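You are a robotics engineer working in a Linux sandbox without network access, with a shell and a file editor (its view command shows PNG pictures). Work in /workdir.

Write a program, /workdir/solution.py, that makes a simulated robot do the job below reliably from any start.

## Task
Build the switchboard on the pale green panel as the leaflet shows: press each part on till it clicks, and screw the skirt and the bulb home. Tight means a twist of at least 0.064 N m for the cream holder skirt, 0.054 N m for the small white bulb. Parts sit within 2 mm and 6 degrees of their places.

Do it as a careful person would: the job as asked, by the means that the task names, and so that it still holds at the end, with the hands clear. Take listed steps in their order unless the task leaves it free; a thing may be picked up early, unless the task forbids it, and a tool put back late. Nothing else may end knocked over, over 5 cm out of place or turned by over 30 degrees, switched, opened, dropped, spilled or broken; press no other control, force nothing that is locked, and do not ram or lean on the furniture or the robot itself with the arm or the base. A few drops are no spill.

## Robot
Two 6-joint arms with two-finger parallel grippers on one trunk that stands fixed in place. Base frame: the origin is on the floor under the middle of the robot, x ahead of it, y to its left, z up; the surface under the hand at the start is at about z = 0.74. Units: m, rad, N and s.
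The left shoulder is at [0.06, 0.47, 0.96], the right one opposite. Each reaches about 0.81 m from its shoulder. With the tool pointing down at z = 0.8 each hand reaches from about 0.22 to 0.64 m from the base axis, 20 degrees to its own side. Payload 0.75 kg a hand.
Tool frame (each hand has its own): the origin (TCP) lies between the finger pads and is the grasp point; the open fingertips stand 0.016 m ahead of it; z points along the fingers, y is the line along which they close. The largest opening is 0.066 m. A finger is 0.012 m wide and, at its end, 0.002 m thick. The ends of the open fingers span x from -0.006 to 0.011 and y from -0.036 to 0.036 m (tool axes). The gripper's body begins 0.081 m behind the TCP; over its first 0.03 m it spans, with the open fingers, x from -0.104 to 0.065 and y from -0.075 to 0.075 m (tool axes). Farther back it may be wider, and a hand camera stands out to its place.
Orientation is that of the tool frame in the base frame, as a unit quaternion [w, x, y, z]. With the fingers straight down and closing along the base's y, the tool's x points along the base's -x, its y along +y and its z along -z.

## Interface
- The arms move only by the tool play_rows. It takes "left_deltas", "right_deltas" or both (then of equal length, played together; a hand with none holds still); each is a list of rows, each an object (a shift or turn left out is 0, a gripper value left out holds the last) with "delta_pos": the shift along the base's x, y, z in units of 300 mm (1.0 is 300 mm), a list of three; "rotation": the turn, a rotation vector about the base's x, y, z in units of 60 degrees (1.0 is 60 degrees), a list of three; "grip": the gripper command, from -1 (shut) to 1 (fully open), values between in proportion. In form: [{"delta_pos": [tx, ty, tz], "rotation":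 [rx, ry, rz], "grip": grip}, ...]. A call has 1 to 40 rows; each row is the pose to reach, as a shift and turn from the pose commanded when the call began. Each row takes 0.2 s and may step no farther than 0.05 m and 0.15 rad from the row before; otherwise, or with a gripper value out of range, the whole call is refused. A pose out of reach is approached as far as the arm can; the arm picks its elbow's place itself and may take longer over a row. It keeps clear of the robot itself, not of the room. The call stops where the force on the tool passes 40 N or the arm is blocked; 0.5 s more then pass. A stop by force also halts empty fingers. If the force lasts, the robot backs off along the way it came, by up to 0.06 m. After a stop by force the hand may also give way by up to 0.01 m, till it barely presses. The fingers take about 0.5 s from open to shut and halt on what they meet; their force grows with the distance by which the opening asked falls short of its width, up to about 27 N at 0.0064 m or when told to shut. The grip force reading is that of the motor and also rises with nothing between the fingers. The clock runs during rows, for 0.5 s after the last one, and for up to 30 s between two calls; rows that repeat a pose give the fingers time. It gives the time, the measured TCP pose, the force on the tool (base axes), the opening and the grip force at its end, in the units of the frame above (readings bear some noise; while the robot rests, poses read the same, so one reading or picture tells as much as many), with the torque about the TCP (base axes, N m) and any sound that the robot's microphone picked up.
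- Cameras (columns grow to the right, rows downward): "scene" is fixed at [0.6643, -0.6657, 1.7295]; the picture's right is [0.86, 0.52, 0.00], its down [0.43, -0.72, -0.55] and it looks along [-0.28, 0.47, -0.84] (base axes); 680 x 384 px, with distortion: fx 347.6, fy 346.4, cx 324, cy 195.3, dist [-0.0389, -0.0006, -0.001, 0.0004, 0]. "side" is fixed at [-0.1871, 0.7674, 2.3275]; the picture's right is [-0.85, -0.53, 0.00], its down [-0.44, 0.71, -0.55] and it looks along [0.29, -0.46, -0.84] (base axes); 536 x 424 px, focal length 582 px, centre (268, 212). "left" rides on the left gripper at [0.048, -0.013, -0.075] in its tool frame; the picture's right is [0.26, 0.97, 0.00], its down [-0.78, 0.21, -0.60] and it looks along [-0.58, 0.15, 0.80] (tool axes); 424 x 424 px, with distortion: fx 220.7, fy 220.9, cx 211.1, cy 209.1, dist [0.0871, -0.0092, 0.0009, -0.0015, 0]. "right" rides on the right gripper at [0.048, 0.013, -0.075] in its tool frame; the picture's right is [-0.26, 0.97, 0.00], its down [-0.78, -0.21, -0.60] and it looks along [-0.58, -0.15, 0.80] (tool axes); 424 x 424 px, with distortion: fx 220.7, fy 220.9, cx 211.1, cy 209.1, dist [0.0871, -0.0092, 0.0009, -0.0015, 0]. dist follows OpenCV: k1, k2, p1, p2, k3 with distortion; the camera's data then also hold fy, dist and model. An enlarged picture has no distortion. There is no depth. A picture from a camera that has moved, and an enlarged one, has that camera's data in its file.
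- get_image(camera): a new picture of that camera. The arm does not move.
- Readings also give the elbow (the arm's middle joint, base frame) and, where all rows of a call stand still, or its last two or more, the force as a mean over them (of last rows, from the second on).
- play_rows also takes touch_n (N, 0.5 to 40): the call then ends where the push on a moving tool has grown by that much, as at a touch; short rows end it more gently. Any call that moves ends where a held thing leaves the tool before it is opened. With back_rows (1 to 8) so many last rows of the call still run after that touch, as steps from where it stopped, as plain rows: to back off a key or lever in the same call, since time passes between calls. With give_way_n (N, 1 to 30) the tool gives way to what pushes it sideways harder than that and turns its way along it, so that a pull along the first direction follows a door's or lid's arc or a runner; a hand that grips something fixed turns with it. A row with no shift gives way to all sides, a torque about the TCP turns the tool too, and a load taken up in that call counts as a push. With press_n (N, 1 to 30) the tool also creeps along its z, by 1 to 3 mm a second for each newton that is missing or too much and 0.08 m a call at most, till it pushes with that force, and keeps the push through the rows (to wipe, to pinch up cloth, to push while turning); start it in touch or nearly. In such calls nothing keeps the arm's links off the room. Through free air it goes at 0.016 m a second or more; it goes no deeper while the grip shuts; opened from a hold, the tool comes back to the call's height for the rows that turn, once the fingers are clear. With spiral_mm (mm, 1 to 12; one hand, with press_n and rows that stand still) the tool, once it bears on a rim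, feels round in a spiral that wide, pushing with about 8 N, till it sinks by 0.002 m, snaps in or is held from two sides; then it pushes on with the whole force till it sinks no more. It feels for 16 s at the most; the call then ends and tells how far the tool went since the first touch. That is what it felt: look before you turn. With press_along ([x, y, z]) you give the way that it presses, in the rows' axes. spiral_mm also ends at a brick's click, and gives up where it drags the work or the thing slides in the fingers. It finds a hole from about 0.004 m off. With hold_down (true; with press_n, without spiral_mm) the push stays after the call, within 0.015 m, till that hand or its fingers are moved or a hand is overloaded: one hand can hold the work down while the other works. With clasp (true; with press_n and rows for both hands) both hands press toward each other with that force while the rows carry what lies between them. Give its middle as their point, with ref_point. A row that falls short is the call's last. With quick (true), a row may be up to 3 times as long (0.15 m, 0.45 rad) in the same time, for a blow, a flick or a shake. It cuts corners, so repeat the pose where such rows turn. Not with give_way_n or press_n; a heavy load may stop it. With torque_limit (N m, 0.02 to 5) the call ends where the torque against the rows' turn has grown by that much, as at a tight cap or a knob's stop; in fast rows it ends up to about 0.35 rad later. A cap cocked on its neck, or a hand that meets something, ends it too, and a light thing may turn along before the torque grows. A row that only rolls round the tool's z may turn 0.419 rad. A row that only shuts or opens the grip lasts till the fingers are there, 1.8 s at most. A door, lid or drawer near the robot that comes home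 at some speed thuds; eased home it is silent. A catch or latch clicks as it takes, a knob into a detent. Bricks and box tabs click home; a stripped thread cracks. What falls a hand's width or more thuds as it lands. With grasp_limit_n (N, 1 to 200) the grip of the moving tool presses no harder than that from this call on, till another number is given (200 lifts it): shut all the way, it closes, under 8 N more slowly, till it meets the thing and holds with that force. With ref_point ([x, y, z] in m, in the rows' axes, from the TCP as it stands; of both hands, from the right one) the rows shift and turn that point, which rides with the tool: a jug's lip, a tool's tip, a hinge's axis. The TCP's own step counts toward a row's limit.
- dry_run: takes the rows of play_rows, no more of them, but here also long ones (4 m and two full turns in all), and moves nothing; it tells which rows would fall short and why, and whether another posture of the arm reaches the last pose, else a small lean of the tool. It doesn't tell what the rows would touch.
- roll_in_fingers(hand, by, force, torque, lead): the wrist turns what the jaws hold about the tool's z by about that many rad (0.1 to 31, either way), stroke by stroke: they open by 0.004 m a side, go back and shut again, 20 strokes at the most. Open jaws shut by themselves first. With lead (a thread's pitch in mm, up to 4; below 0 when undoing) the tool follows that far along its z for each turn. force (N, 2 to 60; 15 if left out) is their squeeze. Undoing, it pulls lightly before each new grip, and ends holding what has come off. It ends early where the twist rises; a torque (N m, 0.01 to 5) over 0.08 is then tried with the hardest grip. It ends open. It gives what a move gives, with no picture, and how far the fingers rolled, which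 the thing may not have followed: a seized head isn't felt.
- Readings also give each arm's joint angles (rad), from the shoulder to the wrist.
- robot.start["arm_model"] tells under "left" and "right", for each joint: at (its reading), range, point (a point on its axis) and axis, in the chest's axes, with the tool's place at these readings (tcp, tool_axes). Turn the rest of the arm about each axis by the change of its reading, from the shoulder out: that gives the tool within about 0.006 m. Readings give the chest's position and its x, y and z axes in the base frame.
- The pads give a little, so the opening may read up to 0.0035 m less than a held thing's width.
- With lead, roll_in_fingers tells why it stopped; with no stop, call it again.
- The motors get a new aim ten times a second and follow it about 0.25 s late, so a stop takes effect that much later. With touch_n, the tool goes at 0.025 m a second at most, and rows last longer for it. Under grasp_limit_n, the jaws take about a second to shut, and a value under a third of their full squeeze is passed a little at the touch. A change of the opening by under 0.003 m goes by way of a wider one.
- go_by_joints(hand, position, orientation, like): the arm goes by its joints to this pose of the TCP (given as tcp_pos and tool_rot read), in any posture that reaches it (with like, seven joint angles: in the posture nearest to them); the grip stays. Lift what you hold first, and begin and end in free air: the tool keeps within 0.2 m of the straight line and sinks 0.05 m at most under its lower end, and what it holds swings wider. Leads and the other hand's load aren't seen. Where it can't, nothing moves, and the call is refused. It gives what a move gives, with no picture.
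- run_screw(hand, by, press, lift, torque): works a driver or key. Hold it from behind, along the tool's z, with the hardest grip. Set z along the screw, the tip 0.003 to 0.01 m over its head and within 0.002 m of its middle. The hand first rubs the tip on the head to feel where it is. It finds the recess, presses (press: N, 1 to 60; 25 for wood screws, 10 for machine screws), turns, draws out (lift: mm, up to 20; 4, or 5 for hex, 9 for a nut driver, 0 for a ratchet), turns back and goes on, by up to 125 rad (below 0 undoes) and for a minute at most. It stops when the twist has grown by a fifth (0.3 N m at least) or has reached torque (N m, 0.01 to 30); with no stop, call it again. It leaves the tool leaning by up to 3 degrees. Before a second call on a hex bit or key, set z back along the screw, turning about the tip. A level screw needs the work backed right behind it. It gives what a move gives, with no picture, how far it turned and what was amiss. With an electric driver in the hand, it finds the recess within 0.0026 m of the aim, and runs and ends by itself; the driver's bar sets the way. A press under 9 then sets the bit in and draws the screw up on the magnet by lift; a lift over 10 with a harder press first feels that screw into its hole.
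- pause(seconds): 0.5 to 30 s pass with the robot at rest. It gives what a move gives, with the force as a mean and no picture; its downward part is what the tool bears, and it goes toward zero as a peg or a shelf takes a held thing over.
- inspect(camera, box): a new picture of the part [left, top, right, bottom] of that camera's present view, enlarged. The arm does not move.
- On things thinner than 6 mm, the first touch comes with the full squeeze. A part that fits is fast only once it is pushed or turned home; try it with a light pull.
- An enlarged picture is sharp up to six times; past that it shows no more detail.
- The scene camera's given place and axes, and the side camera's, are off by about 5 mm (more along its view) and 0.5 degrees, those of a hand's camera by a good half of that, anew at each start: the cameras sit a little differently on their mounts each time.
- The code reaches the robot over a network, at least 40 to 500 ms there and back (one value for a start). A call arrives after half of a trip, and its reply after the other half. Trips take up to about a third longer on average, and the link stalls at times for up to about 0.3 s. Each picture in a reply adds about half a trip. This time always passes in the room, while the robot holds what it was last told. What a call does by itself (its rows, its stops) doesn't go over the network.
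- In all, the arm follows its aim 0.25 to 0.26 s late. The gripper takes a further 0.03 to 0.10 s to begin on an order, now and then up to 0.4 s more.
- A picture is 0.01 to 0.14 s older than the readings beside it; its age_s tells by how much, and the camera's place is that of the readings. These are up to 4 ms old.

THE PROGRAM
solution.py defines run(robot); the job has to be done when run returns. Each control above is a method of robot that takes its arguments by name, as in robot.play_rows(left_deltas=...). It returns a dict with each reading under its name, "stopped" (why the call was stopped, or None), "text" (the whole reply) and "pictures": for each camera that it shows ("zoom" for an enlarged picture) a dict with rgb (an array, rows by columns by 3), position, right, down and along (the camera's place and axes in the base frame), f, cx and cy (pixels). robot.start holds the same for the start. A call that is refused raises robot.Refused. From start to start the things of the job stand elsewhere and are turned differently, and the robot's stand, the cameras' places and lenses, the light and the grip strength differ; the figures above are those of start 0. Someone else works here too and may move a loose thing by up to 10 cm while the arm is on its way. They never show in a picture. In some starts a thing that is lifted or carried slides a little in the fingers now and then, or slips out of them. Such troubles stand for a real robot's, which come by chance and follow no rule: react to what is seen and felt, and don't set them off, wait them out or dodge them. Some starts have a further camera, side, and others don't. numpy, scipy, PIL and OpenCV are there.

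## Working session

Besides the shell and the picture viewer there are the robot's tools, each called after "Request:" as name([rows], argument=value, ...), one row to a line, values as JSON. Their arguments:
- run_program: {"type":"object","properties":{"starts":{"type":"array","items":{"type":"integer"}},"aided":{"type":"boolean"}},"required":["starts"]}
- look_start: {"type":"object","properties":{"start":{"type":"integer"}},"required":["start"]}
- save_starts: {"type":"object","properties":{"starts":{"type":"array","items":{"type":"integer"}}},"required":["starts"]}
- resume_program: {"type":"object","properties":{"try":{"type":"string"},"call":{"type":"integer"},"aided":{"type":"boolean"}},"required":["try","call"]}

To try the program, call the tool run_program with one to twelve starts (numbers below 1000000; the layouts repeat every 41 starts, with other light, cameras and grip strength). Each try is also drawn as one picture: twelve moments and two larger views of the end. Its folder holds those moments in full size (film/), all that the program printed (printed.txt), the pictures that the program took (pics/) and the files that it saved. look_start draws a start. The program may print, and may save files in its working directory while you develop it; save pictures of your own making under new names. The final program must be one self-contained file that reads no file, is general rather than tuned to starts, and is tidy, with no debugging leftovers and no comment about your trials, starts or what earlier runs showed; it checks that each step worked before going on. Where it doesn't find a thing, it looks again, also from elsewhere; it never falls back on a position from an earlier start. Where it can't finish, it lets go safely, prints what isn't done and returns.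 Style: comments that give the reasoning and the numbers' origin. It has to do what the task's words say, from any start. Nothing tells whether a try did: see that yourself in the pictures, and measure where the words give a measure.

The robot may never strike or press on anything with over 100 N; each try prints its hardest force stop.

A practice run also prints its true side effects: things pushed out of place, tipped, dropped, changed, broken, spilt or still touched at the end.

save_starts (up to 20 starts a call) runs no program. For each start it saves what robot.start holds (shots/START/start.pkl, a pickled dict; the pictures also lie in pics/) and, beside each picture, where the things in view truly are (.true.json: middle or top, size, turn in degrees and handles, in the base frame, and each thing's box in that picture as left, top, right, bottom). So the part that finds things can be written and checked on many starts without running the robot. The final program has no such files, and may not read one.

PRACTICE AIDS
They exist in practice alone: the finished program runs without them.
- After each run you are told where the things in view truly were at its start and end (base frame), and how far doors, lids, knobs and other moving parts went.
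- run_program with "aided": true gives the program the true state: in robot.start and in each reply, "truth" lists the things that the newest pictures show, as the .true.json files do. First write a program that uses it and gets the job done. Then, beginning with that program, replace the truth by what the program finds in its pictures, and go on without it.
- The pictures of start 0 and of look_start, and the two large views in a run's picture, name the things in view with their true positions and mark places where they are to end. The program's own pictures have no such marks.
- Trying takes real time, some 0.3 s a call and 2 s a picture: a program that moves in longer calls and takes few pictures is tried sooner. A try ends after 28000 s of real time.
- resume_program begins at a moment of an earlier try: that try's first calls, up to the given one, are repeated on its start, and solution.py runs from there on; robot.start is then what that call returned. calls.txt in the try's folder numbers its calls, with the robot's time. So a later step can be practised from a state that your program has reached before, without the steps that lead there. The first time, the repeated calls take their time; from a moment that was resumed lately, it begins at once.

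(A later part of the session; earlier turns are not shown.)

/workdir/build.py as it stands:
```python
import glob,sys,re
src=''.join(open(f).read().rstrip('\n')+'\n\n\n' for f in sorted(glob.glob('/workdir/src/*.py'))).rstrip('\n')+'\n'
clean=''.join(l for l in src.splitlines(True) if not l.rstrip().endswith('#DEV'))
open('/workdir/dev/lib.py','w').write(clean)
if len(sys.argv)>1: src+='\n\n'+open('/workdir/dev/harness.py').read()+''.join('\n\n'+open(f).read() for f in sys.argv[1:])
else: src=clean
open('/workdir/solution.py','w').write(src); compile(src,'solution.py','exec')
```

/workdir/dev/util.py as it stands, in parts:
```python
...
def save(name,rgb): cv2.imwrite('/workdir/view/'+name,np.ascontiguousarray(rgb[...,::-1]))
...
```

```bash
cd /workdir && python3 build.py && wc -l solution.py && python3 dev/lint.py; grep -n "DEV\|inject\|truth\|open(" solution.py | head -20; head -40 solution.py
```

```text
2709 solution.py
2710 lines; over 120: []
328             # a move shows only the edge it has run along.
668         marks = np.where(front_a != front_b, 1.0, self.edge_marks * front_a)
763     """The parts' shapes, as fitted to close pictures of them. x runs along the long side."""
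995                 heights = np.where(over, np.maximum(heights, high[2]), heights)
1001                 heights = np.where(over, np.maximum(heights, place[2] + top), heights)
1032     light = off[..., 0] / np.where(off[..., 0] < 0, spread[0], spread[1])
1038     logs = np.log(cv2.resize(view.rgb.astype(np.float32), None, fx=0.5, fy=0.5,
1285         light = cv2.GaussianBlur(np.log(view.rgb.astype(np.float32) + 14), (0, 0), 1.1)
1307     run = unit(view.project(points + 1e-4 * ways)[0] - pixels)
1308     normal = np.c_[-run[:, 1], run[:, 0]]
1321     # An edge counts by its slope (0.015 a pixel is thrice the grain) and if it runs the right way.
1441     costs[ids] += np.where(body > 4 * MM, 3 * (1 - body / (16 * MM)) ** 2, np.inf)
1446         costs[which] += np.where(tips > 0.8 * MM, 4 * (1 - tips / (5 * MM)) ** 2, np.inf)
2292         # The tips' end runs from x = -2 to 7 mm; under a leaning hand its lower corner bears.
2419             costs = np.where(np.abs(q - np.roll(q, 1, 0)).max(-1) < 3 * NOTCH, costs, np.inf)
2694 def run(robot):
"""Build the switchboard: seat nineteen parts on the panel, in the order of the leaflet.

The arms read millimetres and degrees off, so they are first calibrated on the dots of the
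panel. Then the parts are found by their colours and outlines. Each one is picked up, turned
upright if need be, seen again in the fingers, and steered into its seat by the hand's camera.
It is pressed till its catch is heard; the skirt and the bulb are turned till the twist rises.
Every step is checked, and a part that has slipped or was moved is looked for and taken again.
"""
import collections
import contextlib
import copy
import itertools

import cv2
import numpy as np
from scipy.optimize import least_squares
from scipy.spatial.transform import Rotation

MM = 0.001
DEG = np.pi / 180
UP = np.array([0.0, 0.0, 1.0])


# ---------------------------------------------------------------------------------------------
# Poses and pictures
# ---------------------------------------------------------------------------------------------

def spin(axis, angle):
    """Turn about the x (0), y (1) or z (2) axis; `angle` may be an array."""
    angle = np.asarray(angle, float)
    i, j = (axis + 1) % 3, (axis + 2) % 3
    m = np.zeros(angle.shape + (3, 3))
    m[..., axis, axis] = 1
    m[..., i, i] = m[..., j, j] = np.cos(angle)
    m[..., j, i] = np.sin(angle)
    m[..., i, j] = -m[..., j, i]
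    return m


def turn(vector):
```

```bash
cd /workdir && cp solution.py dev/solution_038.py && md5sum solution.py
```

```text
4ec11d44630f44613616abd497cdeac0  solution.py
```

Request:
run_program(starts=[222,223,224,225,226,227,228,229,230,231,232,368])

```text
start 222: the program ran to its end; ended at 1793 s after 942 calls; force stops 0; side effects: none; picture: runs/038_start222/film.png
truly, at the start (base frame, m): black circuit breaker middle [0.411, 0.128, 0.77], turned -2.0 degrees; white fuse base middle [0.294, 0.258, 0.758], turned 117.0 degrees; white fuse carrier middle [0.445, 0.414, 0.753], turned 157.0 degrees; brown fuse base middle [0.473, 0.177, 0.758], turned 80.0 degrees; brown fuse carrier middle [0.329, 0.096, 0.762], turned -57.0 degrees; cream light switch middle [0.49, 0.305, 0.761], turned -131.0 degrees; cream light switch middle [0.257, -0.126, 0.758], turned -27.0 degrees; cream light switch middle [0.587, 0.158, 0.752], turned -151.0 degrees; rubber cable bush middle [0.57, -0.146, 0.746], turned 90.0 degrees; rubber cable bush middle [0.512, -0.115, 0.757], turned -144.0 degrees; pilot lamp body middle [0.246, 0.203, 0.752], turned -57.0 degrees; red lamp lens middle [0.62, 0.251, 0.748], turned -119.0 degrees; grey fan regulator middle [0.36, -0.259, 0.766], turned 30.0 degrees; black regulator knob middle [0.57, -0.306, 0.748], turned -126.0 degrees; outlet contact base middle [0.496, -0.462, 0.759], turned 103.0 degrees; white outlet cover middle [0.315, -0.44, 0.755], turned -55.0 degrees
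truly, at the end (base frame, m): black circuit breaker middle [0.439, 0.024, 0.785], turned -90.0 degrees; white fuse base middle [0.439, -0.024, 0.773], turned -90.0 degrees; white fuse carrier middle [0.438, -0.024, 0.784], turned -90.0 degrees; brown fuse base middle [0.439, -0.068, 0.773], turned 90.0 degrees; brown fuse carrier middle [0.438, -0.068, 0.784], turned -90.0 degrees; cream light switch middle [0.361, -0.048, 0.775], turned -90.0 degrees; cream light switch middle [0.361, 0.028, 0.775], turned -90.0 degrees; cream light switch middle [0.361, -0.01, 0.775], turned -90.0 degrees; rubber cable bush middle [0.316, -0.031, 0.772], turned 110.0 degrees; rubber cable bush middle [0.316, 0.009, 0.772], turned -121.0 degrees; pilot lamp body middle [0.446, -0.103, 0.776], turned 30.0 degrees; red lamp lens middle [0.446, -0.103, 0.789], turned 131.0 degrees; grey fan regulator middle [0.355, -0.101, 0.78], turned 0.0 degrees; black regulator knob middle [0.355, -0.101, 0.795], turned -81.0 degrees; outlet contact base middle [0.355, -0.17, 0.773], turned -90.0 degrees; white outlet cover middle [0.355, -0.17, 0.782], turned -90.0 degrees
Setback: stopped in row 7 (right hand): the held thing left the tool; the commanded pose is now the measured one.
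The switchboard is built: every catch has clicked, and the skirt and the bulb are tight.

start 223: the program ran to its end; ended at 2157 s after 1089 calls; force stops 0; side effects: none; picture: runs/038_start223/film.png
truly, at the start (base frame, m): black circuit breaker middle [0.548, 0.104, 0.77], turned 170.0 degrees; white fuse base middle [0.628, 0.033, 0.749], turned -179.0 degrees; white fuse carrier middle [0.399, 0.327, 0.753], turned -89.0 degrees; brown fuse base middle [0.521, 0.224, 0.758], turned 173.0 degrees; brown fuse carrier middle [0.536, 0.29, 0.762], turned -73.0 degrees; cream light switch middle [0.382, -0.281, 0.761], turned -88.0 degrees; cream light switch middle [0.639, 0.126, 0.752], turned -145.0 degrees; cream light switch middle [0.405, 0.112, 0.761], turned 2.0 degrees; rubber cable bush middle [0.345, 0.358, 0.748], turned 125.0 degrees; rubber cable bush middle [0.563, -0.143, 0.757], turned 16.0 degrees; pilot lamp body middle [0.299, 0.047, 0.749], turned -87.0 degrees; red lamp lens middle [0.285, 0.274, 0.748], turned 54.0 degrees; grey fan regulator middle [0.338, -0.392, 0.766], turned -4.0 degrees; black regulator knob middle [0.585, -0.363, 0.757], turned -44.0 degrees; outlet contact base middle [0.406, -0.455, 0.759], turned -177.0 degrees; white outlet cover middle [0.459, -0.598, 0.746], turned 7.0 degrees
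truly, at the end (base frame, m): black circuit breaker middle [0.487, -0.026, 0.785], turned -90.0 degrees; white fuse base middle [0.487, -0.074, 0.773], turned -90.0 degrees; white fuse carrier middle [0.487, -0.074, 0.784], turned -90.0 degrees; brown fuse base middle [0.487, -0.118, 0.773], turned -90.0 degrees; brown fuse carrier middle [0.487, -0.118, 0.784], turned -90.0 degrees; cream light switch middle [0.409, -0.06, 0.775], turned 90.0 degrees; cream light switch middle [0.409, -0.098, 0.775], turned 90.0 degrees; cream light switch middle [0.409, -0.022, 0.775], turned 90.0 degrees; rubber cable bush middle [0.364, -0.081, 0.772], turned -58.0 degrees; rubber cable bush middle [0.364, -0.041, 0.772], turned 110.0 degrees; pilot lamp body middle [0.494, -0.153, 0.776], turned -103.0 degrees; red lamp lens middle [0.494, -0.153, 0.789], turned -90.0 degrees; grey fan regulator middle [0.403, -0.151, 0.78], turned -90.0 degrees; black regulator knob middle [0.403, -0.151, 0.795], turned 38.0 degrees; outlet contact base middle [0.403, -0.22, 0.773], turned 90.0 degrees; white outlet cover middle [0.403, -0.22, 0.782], turned -91.0 degrees
Setback: no grasp takes the white base.
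The switchboard is built: every catch has clicked, and the skirt and the bulb are tight.

start 224: the program ran to its end; ended at 2022 s after 1017 calls; force stops 0; side effects: none; picture: runs/038_start224/film.png
truly, at the start (base frame, m): black circuit breaker middle [0.573, -0.065, 0.77], turned -27.0 degrees; white fuse base middle [0.548, 0.17, 0.758], turned -13.0 degrees; white fuse carrier middle [0.346, 0.222, 0.762], turned -154.0 degrees; brown fuse base middle [0.407, 0.08, 0.758], turned -171.0 degrees; brown fuse carrier middle [0.498, 0.306, 0.759], turned 7.0 degrees; cream light switch middle [0.623, 0.23, 0.757], turned 90.0 degrees; cream light switch middle [0.34, 0.336, 0.752], turned -75.0 degrees; cream light switch middle [0.562, 0.268, 0.761], turned 44.0 degrees; rubber cable bush middle [0.405, 0.307, 0.746], turned 179.0 degrees; rubber cable bush middle [0.573, 0.0, 0.757], turned 113.0 degrees; pilot lamp body middle [0.466, 0.351, 0.752], turned 58.0 degrees; red lamp lens middle [0.348, 0.076, 0.757], turned 39.0 degrees; grey fan regulator middle [0.573, -0.338, 0.766], turned 63.0 degrees; black regulator knob middle [0.373, -0.446, 0.757], turned 31.0 degrees; outlet contact base middle [0.534, -0.488, 0.759], turned -77.0 degrees; white outlet cover middle [0.322, -0.354, 0.755], turned 91.0 degrees
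truly, at the end (base frame, m): black circuit breaker middle [0.488, -0.024, 0.785], turned -90.0 degrees; white fuse base middle [0.488, -0.072, 0.773], turned 90.0 degrees; white fuse carrier middle [0.488, -0.072, 0.784], turned -90.0 degrees; brown fuse base middle [0.488, -0.116, 0.773], turned 90.0 degrees; brown fuse carrier middle [0.487, -0.116, 0.784], turned -90.0 degrees; cream light switch middle [0.41, -0.058, 0.775], turned 90.0 degrees; cream light switch middle [0.41, -0.096, 0.775], turned 90.0 degrees; cream light switch middle [0.41, -0.02, 0.775], turned 90.0 degrees; rubber cable bush middle [0.365, -0.079, 0.772], turned 106.0 degrees; rubber cable bush middle [0.365, -0.039, 0.772], turned -30.0 degrees; pilot lamp body middle [0.495, -0.151, 0.776], turned -98.0 degrees; red lamp lens middle [0.495, -0.151, 0.789], turned 5.0 degrees; grey fan regulator middle [0.404, -0.149, 0.78], turned 90.0 degrees; black regulator knob middle [0.404, -0.149, 0.795], turned -9.0 degrees; outlet contact base middle [0.404, -0.218, 0.773], turned 90.0 degrees; white outlet cover middle [0.404, -0.218, 0.782], turned 90.0 degrees
Setback: stopped in row 12 (right hand): the held thing left the tool; the commanded pose is now the measured one.
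Setback: stopped in row 7 (left hand): the held thing left the tool; the commanded pose is now the measured one.
Setback: the white carrier is not where it was.
The switchboard is built: every catch has clicked, and the skirt and the bulb are tight.

start 225: the program ran to its end; ended at 2078 s after 1057 calls; force stops 0; side effects: none; picture: runs/038_start225/film.png
truly, at the start (base frame, m): black circuit breaker middle [0.538, 0.234, 0.77], turned 137.0 degrees; white fuse base middle [0.37, 0.238, 0.758], turned -149.0 degrees; white fuse carrier middle [0.455, 0.27, 0.751], turned -94.0 degrees; brown fuse base middle [0.594, -0.133, 0.758], turned -18.0 degrees; brown fuse carrier middle [0.564, 0.085, 0.762], turned -38.0 degrees; cream light switch middle [0.285, -0.16, 0.752], turned 162.0 degrees; cream light switch middle [0.39, 0.323, 0.752], turned -76.0 degrees; cream light switch middle [0.379, 0.168, 0.761], turned 125.0 degrees; rubber cable bush middle [0.658, 0.158, 0.748], turned -66.0 degrees; rubber cable bush middle [0.397, 0.003, 0.757], turned -21.0 degrees; pilot lamp body middle [0.621, 0.025, 0.749], turned 178.0 degrees; red lamp lens middle [0.314, 0.26, 0.748], turned -75.0 degrees; grey fan regulator middle [0.41, -0.376, 0.766], turned -126.0 degrees; black regulator knob middle [0.515, -0.676, 0.748], turned -108.0 degrees; outlet contact base middle [0.535, -0.371, 0.759], turned -148.0 degrees; white outlet cover middle [0.62, -0.521, 0.752], turned -73.0 degrees
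truly, at the end (base frame, m): black circuit breaker middle [0.489, -0.074, 0.785], turned -90.0 degrees; white fuse base middle [0.489, -0.122, 0.773], turned 90.0 degrees; white fuse carrier middle [0.488, -0.122, 0.784], turned 90.0 degrees; brown fuse base middle [0.489, -0.166, 0.773], turned -90.0 degrees; brown fuse carrier middle [0.488, -0.166, 0.784], turned 90.0 degrees; cream light switch middle [0.411, -0.07, 0.775], turned -90.0 degrees; cream light switch middle [0.411, -0.146, 0.775], turned -90.0 degrees; cream light switch middle [0.411, -0.108, 0.775], turned -90.0 degrees; rubber cable bush middle [0.366, -0.129, 0.772], turned 163.0 degrees; rubber cable bush middle [0.366, -0.089, 0.772], turned -29.0 degrees; pilot lamp body middle [0.496, -0.201, 0.776], turned -160.0 degrees; red lamp lens middle [0.496, -0.201, 0.789], turned 101.0 degrees; grey fan regulator middle [0.405, -0.199, 0.78], turned 90.0 degrees; black regulator knob middle [0.405, -0.199, 0.795], turned 37.0 degrees; outlet contact base middle [0.405, -0.268, 0.773], turned 90.0 degrees; white outlet cover middle [0.405, -0.268, 0.782], turned 90.0 degrees
The switchboard is built: every catch has clicked, and the skirt and the bulb are tight.

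start 226: the program ran to its end; ended at 2118 s after 1103 calls; force stops 0; side effects: none; picture: runs/038_start226/film.png
truly, at the start (base frame, m): black circuit breaker middle [0.507, 0.076, 0.77], turned -10.0 degrees; white fuse base middle [0.624, -0.082, 0.758], turned 104.0 degrees; white fuse carrier middle [0.347, 0.126, 0.753], turned 170.0 degrees; brown fuse base middle [0.668, 0.185, 0.754], turned 170.0 degrees; brown fuse carrier middle [0.555, 0.227, 0.762], turned 28.0 degrees; cream light switch middle [0.503, 0.362, 0.752], turned 135.0 degrees; cream light switch middle [0.424, 0.332, 0.752], turned 108.0 degrees; cream light switch middle [0.483, 0.247, 0.761], turned -25.0 degrees; rubber cable bush middle [0.619, 0.247, 0.757], turned 68.0 degrees; rubber cable bush middle [0.454, 0.171, 0.757], turned 107.0 degrees; pilot lamp body middle [0.464, 0.058, 0.761], turned 94.0 degrees; red lamp lens middle [0.346, -0.042, 0.748], turned 14.0 degrees; grey fan regulator middle [0.413, -0.378, 0.766], turned -143.0 degrees; black regulator knob middle [0.644, -0.345, 0.757], turned 87.0 degrees; outlet contact base middle [0.569, -0.481, 0.759], turned 160.0 degrees; white outlet cover middle [0.463, -0.548, 0.754], turned 141.0 degrees
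truly, at the end (base frame, m): black circuit breaker middle [0.539, -0.024, 0.785], turned -89.0 degrees; white fuse base middle [0.539, -0.072, 0.773], turned 90.0 degrees; white fuse carrier middle [0.539, -0.072, 0.784], turned 90.0 degrees; brown fuse base middle [0.539, -0.116, 0.773], turned -90.0 degrees; brown fuse carrier middle [0.539, -0.116, 0.784], turned -90.0 degrees; cream light switch middle [0.461, -0.096, 0.775], turned -90.0 degrees; cream light switch middle [0.461, -0.058, 0.775], turned -90.0 degrees; cream light switch middle [0.461, -0.02, 0.775], turned 90.0 degrees; rubber cable bush middle [0.416, -0.079, 0.772], turned 65.0 degrees; rubber cable bush middle [0.416, -0.039, 0.772], turned 91.0 degrees; pilot lamp body middle [0.546, -0.151, 0.776], turned 151.0 degrees; red lamp lens middle [0.546, -0.151, 0.789], turned -166.0 degrees; grey fan regulator middle [0.456, -0.149, 0.78], turned 0.0 degrees; black regulator knob middle [0.456, -0.149, 0.795], turned -88.0 degrees; outlet contact base middle [0.456, -0.218, 0.773], turned -89.0 degrees; white outlet cover middle [0.456, -0.218, 0.782], turned -90.0 degrees
Setback: the white base is not where it was.
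Setback: the white base is not in the fingers.
Setback: the lamp body does not go into its seat.
The switchboard is built: every catch has clicked, and the skirt and the bulb are tight.

start 227: the program ran to its end; ended at 1693 s after 941 calls; force stops 0; side effects: none; picture: runs/038_start227/film.png
truly, at the start (base frame, m): black circuit breaker middle [0.517, 0.208, 0.77], turned 65.0 degrees; white fuse base middle [0.507, 0.462, 0.749], turned -10.0 degrees; white fuse carrier middle [0.344, 0.153, 0.762], turned -125.0 degrees; brown fuse base middle [0.627, 0.282, 0.754], turned -87.0 degrees; brown fuse carrier middle [0.301, 0.306, 0.758], turned 118.0 degrees; cream light switch middle [0.581, 0.065, 0.761], turned 103.0 degrees; cream light switch middle [0.381, 0.445, 0.752], turned 17.0 degrees; cream light switch middle [0.565, 0.372, 0.761], turned -90.0 degrees; rubber cable bush middle [0.36, 0.369, 0.757], turned 172.0 degrees; rubber cable bush middle [0.631, -0.044, 0.748], turned -115.0 degrees; pilot lamp body middle [0.435, 0.21, 0.761], turned 135.0 degrees; red lamp lens middle [0.378, 0.243, 0.757], turned -1.0 degrees; grey fan regulator middle [0.45, -0.207, 0.766], turned -114.0 degrees; black regulator knob middle [0.517, -0.199, 0.757], turned 136.0 degrees; outlet contact base middle [0.372, -0.444, 0.759], turned -109.0 degrees; white outlet cover middle [0.614, -0.39, 0.753], turned -165.0 degrees
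truly, at the end (base frame, m): black circuit breaker middle [0.488, 0.075, 0.785], turned -90.0 degrees; white fuse base middle [0.487, 0.027, 0.773], turned 90.0 degrees; white fuse carrier middle [0.487, 0.027, 0.784], turned 90.0 degrees; brown fuse base middle [0.487, -0.017, 0.773], turned -90.0 degrees; brown fuse carrier middle [0.487, -0.017, 0.784], turned -90.0 degrees; cream light switch middle [0.41, 0.079, 0.775], turned 90.0 degrees; cream light switch middle [0.409, 0.041, 0.775], turned 90.0 degrees; cream light switch middle [0.409, 0.003, 0.775], turned 90.0 degrees; rubber cable bush middle [0.365, 0.061, 0.772], turned 94.0 degrees; rubber cable bush middle [0.364, 0.021, 0.772], turned 20.0 degrees; pilot lamp body middle [0.494, -0.052, 0.776], turned -110.0 degrees; red lamp lens middle [0.494, -0.052, 0.789], turned -2.0 degrees; grey fan regulator middle [0.403, -0.05, 0.78], turned 180.0 degrees; black regulator knob middle [0.403, -0.05, 0.795], turned -130.0 degrees; outlet contact base middle [0.403, -0.119, 0.773], turned -90.0 degrees; white outlet cover middle [0.403, -0.119, 0.782], turned 89.0 degrees
The switchboard is built: every catch has clicked, and the skirt and the bulb are tight.

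start 228: the program ran to its end; ended at 2018 s after 1018 calls; force stops 0; side effects: none; picture: runs/038_start228/film.png
truly, at the start (base frame, m): black circuit breaker middle [0.37, 0.315, 0.77], turned -179.0 degrees; white fuse base middle [0.631, 0.251, 0.758], turned 167.0 degrees; white fuse carrier middle [0.463, 0.33, 0.762], turned -137.0 degrees; brown fuse base middle [0.661, 0.369, 0.757], turned 44.0 degrees; brown fuse carrier middle [0.573, 0.463, 0.762], turned 173.0 degrees; cream light switch middle [0.514, 0.568, 0.752], turned -99.0 degrees; cream light switch middle [0.549, 0.299, 0.761], turned -86.0 degrees; cream light switch middle [0.636, 0.475, 0.761], turned 79.0 degrees; rubber cable bush middle [0.347, 0.428, 0.748], turned 69.0 degrees; rubber cable bush middle [0.531, 0.604, 0.748], turned -29.0 degrees; pilot lamp body middle [0.716, 0.488, 0.752], turned 118.0 degrees; red lamp lens middle [0.433, 0.588, 0.748], turned -153.0 degrees; grey fan regulator middle [0.387, -0.1, 0.766], turned 19.0 degrees; black regulator knob middle [0.614, 0.011, 0.757], turned 91.0 degrees; outlet contact base middle [0.681, -0.187, 0.754], turned -70.0 degrees; white outlet cover middle [0.597, -0.272, 0.755], turned -136.0 degrees
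truly, at the end (base frame, m): black circuit breaker middle [0.537, 0.226, 0.785], turned 90.0 degrees; white fuse base middle [0.537, 0.178, 0.773], turned 90.0 degrees; white fuse carrier middle [0.537, 0.178, 0.784], turned 90.0 degrees; brown fuse base middle [0.537, 0.134, 0.773], turned 90.0 degrees; brown fuse carrier middle [0.537, 0.134, 0.784], turned -90.0 degrees; cream light switch middle [0.459, 0.154, 0.775], turned -90.0 degrees; cream light switch middle [0.459, 0.23, 0.775], turned 90.0 degrees; cream light switch middle [0.459, 0.192, 0.775], turned -90.0 degrees; rubber cable bush middle [0.414, 0.211, 0.772], turned -163.0 degrees; rubber cable bush middle [0.414, 0.171, 0.772], turned -74.0 degrees; pilot lamp body middle [0.544, 0.099, 0.776], turned 113.0 degrees; red lamp lens middle [0.544, 0.099, 0.789], turned -93.0 degrees; grey fan regulator middle [0.453, 0.101, 0.78], turned 90.0 degrees; black regulator knob middle [0.453, 0.101, 0.795], turned -153.0 degrees; outlet contact base middle [0.453, 0.032, 0.773], turned 90.0 degrees; white outlet cover middle [0.453, 0.032, 0.782], turned -89.0 degrees
Setback: the white carrier is not where it was.
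The switchboard is built: every catch has clicked, and the skirt and the bulb are tight.

start 229: the program ran to its end; ended at 1864 s after 1067 calls; force stops 0; side effects: none; picture: runs/038_start229/film.png
truly, at the start (base frame, m): black circuit breaker middle [0.645, 0.104, 0.77], turned -72.0 degrees; white fuse base middle [0.419, 0.454, 0.749], turned 75.0 degrees; white fuse carrier middle [0.569, 0.365, 0.762], turned -33.0 degrees; brown fuse base middle [0.473, 0.178, 0.758], turned 148.0 degrees; brown fuse carrier middle [0.334, 0.006, 0.751], turned 25.0 degrees; cream light switch middle [0.348, 0.283, 0.757], turned -98.0 degrees; cream light switch middle [0.575, 0.203, 0.761], turned -126.0 degrees; cream light switch middle [0.434, 0.295, 0.761], turned 3.0 degrees; rubber cable bush middle [0.673, 0.322, 0.748], turned -78.0 degrees; rubber cable bush middle [0.629, 0.368, 0.757], turned 136.0 degrees; pilot lamp body middle [0.449, 0.34, 0.761], turned -91.0 degrees; red lamp lens middle [0.643, 0.247, 0.757], turned -116.0 degrees; grey fan regulator middle [0.429, -0.436, 0.766], turned -176.0 degrees; black regulator knob middle [0.467, -0.373, 0.757], turned -113.0 degrees; outlet contact base middle [0.582, -0.222, 0.759], turned 108.0 degrees; white outlet cover middle [0.561, -0.387, 0.755], turned -42.0 degrees
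truly, at the end (base frame, m): black circuit breaker middle [0.538, 0.075, 0.785], turned -90.0 degrees; white fuse base middle [0.538, 0.027, 0.773], turned -91.0 degrees; white fuse carrier middle [0.538, 0.027, 0.784], turned -90.0 degrees; brown fuse base middle [0.538, -0.017, 0.773], turned -91.0 degrees; brown fuse carrier middle [0.538, -0.017, 0.784], turned -91.0 degrees; cream light switch middle [0.46, 0.041, 0.775], turned 89.0 degrees; cream light switch middle [0.46, 0.079, 0.775], turned -91.0 degrees; cream light switch middle [0.46, 0.003, 0.775], turned -90.0 degrees; rubber cable bush middle [0.415, 0.06, 0.772], turned -135.0 degrees; rubber cable bush middle [0.415, 0.02, 0.772], turned 92.0 degrees; pilot lamp body middle [0.545, -0.052, 0.776], turned 176.0 degrees; red lamp lens middle [0.545, -0.052, 0.789], turned -12.0 degrees; grey fan regulator middle [0.454, -0.05, 0.78], turned 90.0 degrees; black regulator knob middle [0.454, -0.05, 0.795], turned -88.0 degrees; outlet contact base middle [0.454, -0.119, 0.773], turned 89.0 degrees; white outlet cover middle [0.454, -0.119, 0.782], turned 89.0 degrees
Setback: the bush does not go into its seat.
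Setback: the outlet base does not go into its seat.
The switchboard is built: every catch has clicked, and the skirt and the bulb are tight.

start 230: the program ran to its end; ended at 2012 s after 981 calls; force stops 0; side effects: none; picture: runs/038_start230/film.png
truly, at the start (base frame, m): black circuit breaker middle [0.574, 0.318, 0.77], turned 27.0 degrees; white fuse base middle [0.603, 0.136, 0.758], turned 122.0 degrees; white fuse carrier middle [0.636, 0.308, 0.753], turned -159.0 degrees; brown fuse base middle [0.495, 0.512, 0.749], turned -32.0 degrees; brown fuse carrier middle [0.282, 0.338, 0.751], turned 31.0 degrees; cream light switch middle [0.388, 0.232, 0.761], turned 115.0 degrees; cream light switch middle [0.294, 0.112, 0.757], turned 57.0 degrees; cream light switch middle [0.37, 0.51, 0.752], turned -116.0 degrees; rubber cable bush middle [0.554, -0.014, 0.757], turned -34.0 degrees; rubber cable bush middle [0.276, 0.206, 0.748], turned -79.0 degrees; pilot lamp body middle [0.533, 0.399, 0.761], turned -154.0 degrees; red lamp lens middle [0.458, 0.251, 0.757], turned 16.0 degrees; grey fan regulator middle [0.587, -0.29, 0.766], turned 162.0 degrees; black regulator knob middle [0.614, -0.128, 0.753], turned -23.0 degrees; outlet contact base middle [0.575, -0.216, 0.759], turned -59.0 degrees; white outlet cover middle [0.394, -0.319, 0.755], turned 11.0 degrees
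truly, at the end (base frame, m): black circuit breaker middle [0.489, 0.125, 0.785], turned -90.0 degrees; white fuse base middle [0.489, 0.077, 0.773], turned 90.0 degrees; white fuse carrier middle [0.488, 0.077, 0.784], turned -90.0 degrees; brown fuse base middle [0.489, 0.033, 0.773], turned 90.0 degrees; brown fuse carrier middle [0.488, 0.033, 0.784], turned 90.0 degrees; cream light switch middle [0.411, 0.091, 0.775], turned 90.0 degrees; cream light switch middle [0.411, 0.129, 0.775], turned -90.0 degrees; cream light switch middle [0.411, 0.053, 0.775], turned -90.0 degrees; rubber cable bush middle [0.366, 0.11, 0.772], turned -10.0 degrees; rubber cable bush middle [0.366, 0.07, 0.772], turned -77.0 degrees; pilot lamp body middle [0.495, -0.002, 0.776], turned -68.0 degrees; red lamp lens middle [0.495, -0.002, 0.789], turned -153.0 degrees; grey fan regulator middle [0.404, 0.0, 0.78], turned -90.0 degrees; black regulator knob middle [0.404, 0.0, 0.795], turned -23.0 degrees; outlet contact base middle [0.404, -0.069, 0.773], turned 90.0 degrees; white outlet cover middle [0.404, -0.069, 0.782], turned -91.0 degrees
The switchboard is built: every catch has clicked, and the skirt and the bulb are tight.

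start 231: the program ran to its end; ended at 1862 s after 999 calls; force stops 0; side effects: none; picture: runs/038_start231/film.png
truly, at the start (base frame, m): black circuit breaker middle [0.618, -0.101, 0.768], turned -151.0 degrees; white fuse base middle [0.481, 0.453, 0.749], turned -72.0 degrees; white fuse carrier middle [0.584, 0.142, 0.762], turned -79.0 degrees; brown fuse base middle [0.594, 0.02, 0.758], turned 92.0 degrees; brown fuse carrier middle [0.379, 0.222, 0.762], turned 3.0 degrees; cream light switch middle [0.32, 0.285, 0.761], turned 60.0 degrees; cream light switch middle [0.286, 0.369, 0.752], turned 164.0 degrees; cream light switch middle [0.4, 0.379, 0.761], turned 96.0 degrees; rubber cable bush middle [0.4, 0.335, 0.757], turned 39.0 degrees; rubber cable bush middle [0.296, -0.057, 0.748], turned 173.0 degrees; pilot lamp body middle [0.603, 0.321, 0.761], turned -20.0 degrees; red lamp lens middle [0.543, 0.197, 0.757], turned -3.0 degrees; grey fan regulator middle [0.511, -0.428, 0.766], turned -56.0 degrees; black regulator knob middle [0.322, -0.356, 0.757], turned -12.0 degrees; outlet contact base middle [0.381, -0.459, 0.756], turned -145.0 degrees; white outlet cover middle [0.427, -0.301, 0.755], turned 156.0 degrees
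truly, at the end (base frame, m): black circuit breaker middle [0.487, 0.074, 0.785], turned 90.0 degrees; white fuse base middle [0.487, 0.026, 0.773], turned 90.0 degrees; white fuse carrier middle [0.487, 0.026, 0.784], turned -90.0 degrees; brown fuse base middle [0.487, -0.018, 0.773], turned -90.0 degrees; brown fuse carrier middle [0.487, -0.018, 0.785], turned 90.0 degrees; cream light switch middle [0.409, 0.078, 0.775], turned 90.0 degrees; cream light switch middle [0.409, 0.002, 0.775], turned 90.0 degrees; cream light switch middle [0.409, 0.04, 0.775], turned -90.0 degrees; rubber cable bush middle [0.364, 0.059, 0.772], turned 113.0 degrees; rubber cable bush middle [0.364, 0.019, 0.772], turned -156.0 degrees; pilot lamp body middle [0.494, -0.053, 0.776], turned -20.0 degrees; red lamp lens middle [0.494, -0.053, 0.789], turned -178.0 degrees; grey fan regulator middle [0.403, -0.051, 0.78], turned 180.0 degrees; black regulator knob middle [0.403, -0.051, 0.795], turned 173.0 degrees; outlet contact base middle [0.403, -0.12, 0.773], turned -91.0 degrees; white outlet cover middle [0.403, -0.12, 0.782], turned 90.0 degrees
The switchboard is built: every catch has clicked, and the skirt and the bulb are tight.

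start 232: the program ran to its end; ended at 1834 s after 982 calls; force stops 0; side effects: none; picture: runs/038_start232/film.png
truly, at the start (base frame, m): black circuit breaker middle [0.64, 0.271, 0.761], turned 41.0 degrees; white fuse base middle [0.554, 0.383, 0.758], turned 81.0 degrees; white fuse carrier middle [0.341, 0.451, 0.753], turned -111.0 degrees; brown fuse base middle [0.597, -0.001, 0.758], turned -124.0 degrees; brown fuse carrier middle [0.295, 0.3, 0.753], turned 22.0 degrees; cream light switch middle [0.612, 0.075, 0.759], turned 54.0 degrees; cream light switch middle [0.452, 0.27, 0.761], turned -83.0 degrees; cream light switch middle [0.388, 0.192, 0.761], turned 39.0 degrees; rubber cable bush middle [0.544, 0.167, 0.757], turned 126.0 degrees; rubber cable bush middle [0.509, 0.135, 0.757], turned 115.0 degrees; pilot lamp body middle [0.405, 0.437, 0.752], turned -111.0 degrees; red lamp lens middle [0.485, 0.362, 0.757], turned 80.0 degrees; grey fan regulator middle [0.332, -0.351, 0.766], turned -172.0 degrees; black regulator knob middle [0.623, -0.232, 0.752], turned -106.0 degrees; outlet contact base middle [0.508, -0.345, 0.759], turned 106.0 degrees; white outlet cover middle [0.588, -0.374, 0.755], turned -61.0 degrees
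truly, at the end (base frame, m): black circuit breaker middle [0.488, 0.074, 0.785], turned 90.0 degrees; white fuse base middle [0.487, 0.026, 0.773], turned -90.0 degrees; white fuse carrier middle [0.487, 0.026, 0.785], turned 90.0 degrees; brown fuse base middle [0.487, -0.018, 0.773], turned -90.0 degrees; brown fuse carrier middle [0.487, -0.018, 0.784], turned 90.0 degrees; cream light switch middle [0.41, 0.079, 0.775], turned -90.0 degrees; cream light switch middle [0.409, 0.041, 0.775], turned -90.0 degrees; cream light switch middle [0.409, 0.003, 0.775], turned -90.0 degrees; rubber cable bush middle [0.364, 0.02, 0.772], turned 99.0 degrees; rubber cable bush middle [0.364, 0.06, 0.772], turned 71.0 degrees; pilot lamp body middle [0.494, -0.053, 0.776], turned 172.0 degrees; red lamp lens middle [0.494, -0.053, 0.789], turned -63.0 degrees; grey fan regulator middle [0.403, -0.05, 0.78], turned 90.0 degrees; black regulator knob middle [0.403, -0.05, 0.795], turned 82.0 degrees; outlet contact base middle [0.403, -0.119, 0.773], turned -90.0 degrees; white outlet cover middle [0.403, -0.119, 0.782], turned 90.0 degrees
The switchboard is built: every catch has clicked, and the skirt and the bulb are tight.

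start 368: the program ran to its end; ended at 2372 s after 1032 calls; force stops 0; side effects: none; picture: runs/038_start368/film.png
truly, at the start (base frame, m): black circuit breaker middle [0.64, -0.078, 0.757], turned -12.0 degrees; white fuse base middle [0.363, 0.417, 0.749], turned 18.0 degrees; white fuse carrier middle [0.297, 0.298, 0.758], turned -86.0 degrees; brown fuse base middle [0.651, 0.236, 0.749], turned -117.0 degrees; brown fuse carrier middle [0.376, 0.138, 0.762], turned -63.0 degrees; cream light switch middle [0.293, 0.237, 0.752], turned -3.0 degrees; cream light switch middle [0.397, 0.369, 0.752], turned -49.0 degrees; cream light switch middle [0.621, 0.171, 0.752], turned 8.0 degrees; rubber cable bush middle [0.586, 0.019, 0.757], turned -139.0 degrees; rubber cable bush middle [0.581, 0.342, 0.757], turned -170.0 degrees; pilot lamp body middle [0.493, 0.134, 0.761], turned -94.0 degrees; red lamp lens middle [0.521, 0.308, 0.757], turned -82.0 degrees; grey fan regulator middle [0.447, -0.256, 0.766], turned -38.0 degrees; black regulator knob middle [0.6, -0.151, 0.757], turned -68.0 degrees; outlet contact base middle [0.48, -0.541, 0.75], turned -149.0 degrees; white outlet cover middle [0.32, -0.516, 0.751], turned 14.0 degrees
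truly, at the end (base frame, m): black circuit breaker middle [0.487, 0.023, 0.785], turned 90.0 degrees; white fuse base middle [0.487, -0.025, 0.773], turned 90.0 degrees; white fuse carrier middle [0.487, -0.025, 0.784], turned -90.0 degrees; brown fuse base middle [0.487, -0.069, 0.773], turned -90.0 degrees; brown fuse carrier middle [0.487, -0.069, 0.785], turned -90.0 degrees; cream light switch middle [0.409, 0.027, 0.775], turned -90.0 degrees; cream light switch middle [0.409, -0.049, 0.775], turned -90.0 degrees; cream light switch middle [0.409, -0.011, 0.775], turned -90.0 degrees; rubber cable bush middle [0.364, 0.008, 0.772], turned 48.0 degrees; rubber cable bush middle [0.364, -0.032, 0.772], turned 151.0 degrees; pilot lamp body middle [0.494, -0.104, 0.776], turned 32.0 degrees; red lamp lens middle [0.494, -0.104, 0.789], turned 20.0 degrees; grey fan regulator middle [0.403, -0.102, 0.78], turned 90.0 degrees; black regulator knob middle [0.403, -0.102, 0.795], turned -47.0 degrees; outlet contact base middle [0.403, -0.171, 0.773], turned 90.0 degrees; white outlet cover middle [0.403, -0.171, 0.782], turned -90.0 degrees
Setback: the white carrier is not where it was.
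The switchboard is built: every catch has clicked, and the skirt and the bulb are tight.
```

```bash
cd /workdir && ls runs/038_start222 runs/038_start222/film && python3 -c "
from PIL import Image
import glob
for f in sorted(glob.glob('runs/038_start222/film/*'))[-3:]+['runs/038_start222/film.png']: print(f, Image.open(f).size)
" && tail -12 runs/038_start222/calls.txt | cut -c1-250; ls runs/038_start222/pics | tail -8; cat runs/038_start222/printed.txt
```

```text
runs/038_start222:
calls.txt
film
film.png
pics
printed.txt
solution.py

runs/038_start222/film:
00_0s.png
01_38s.png
02_102s.png
03_154s.png
04_278s.png
05_388s.png
06_601s.png
07_904s.png
08_1115s.png
09_1304s.png
10_1606s.png
11_1793s.png
runs/038_start222/film/09_1304s.png (640, 400)
runs/038_start222/film/10_1606s.png (640, 400)
runs/038_start222/film/11_1793s.png (640, 400)
runs/038_start222/film.png (1280, 1000)
931 1775.5 s play_rows
932 1777.2 s play_rows
933 1778.2 s play_rows
934 1779.3 s play_rows
935 1780.3 s play_rows
936 1782.2 s play_rows
937 1783.2 s play_rows
938 1784.3 s play_rows
939 1785.2 s play_rows
940 1786.4 s play_rows
941 1789.5 s play_rows
942 1793.4 s play_rows
972_zoom.json
972_zoom.png
979_zoom.json
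979_zoom.png
986_zoom.json
986_zoom.png
990_zoom.json
990_zoom.png
Setback: stopped in row 7 (right hand): the held thing left the tool; the commanded pose is now the measured one.
The switchboard is built: every catch has clicked, and the skirt and the bulb are tight.
```

View /workdir/runs/038_start226/film.png

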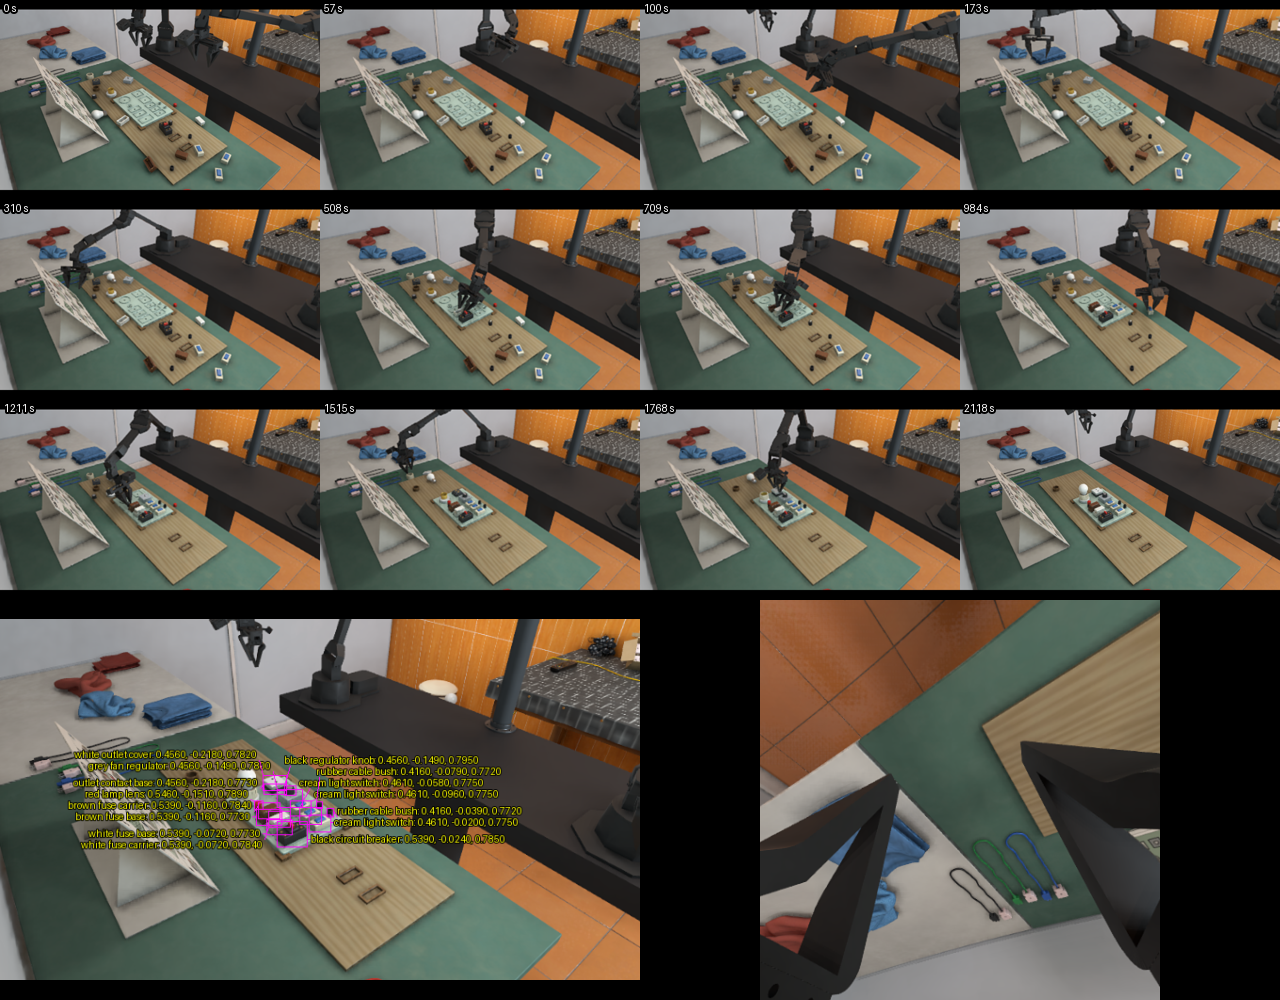

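```bash
cd /workdir && python3 -c "
from PIL import Image, ImageDraw
import glob, numpy as np
runs=sorted(glob.glob('runs/038_*'))
W,H=480,360
out=Image.new('RGB',(W*4,H*3))
for i,r in enumerate(runs):
    f=sorted(glob.glob(r+'/film/*'))[-1]
    im=Image.open(f).convert('RGB').crop((200,110,440,290)).resize((W,H),Image.LANCZOS)
    ImageDraw.Draw(im).text((4,4),r[-8:],fill=(255,255,0))
    out.paste(im,((i%4)*W,(i//4)*H))
out.save('view/end038.png')
"; grep -n "def screw\|def tighten\|TIGHT\|0.09\b" solution.py
```

```text
720:def screw(x, y, z, radius):
917:         Solid(np.eye(4), (-0.09, 0.32, 0), (0.21, 0.62, 0.86), True),
918:         Solid(np.eye(4), (-0.09, -0.62, 0), (0.21, -0.32, 0.86), True)]
1666:    heights = (0, 0.025, 0.05, 0.09, 0.14, 0.22)
1819:                   for x in (-0.09, 0.07, 0.23)[::(-1) ** k]]
2386:TIGHT = 0.09
2446:        stopped = arm.play(aims, torque_limit=TIGHT)
2456:    def screw_home(self, thing, home):
2540:        if point[2] < PANEL_Z + 0.09:
```

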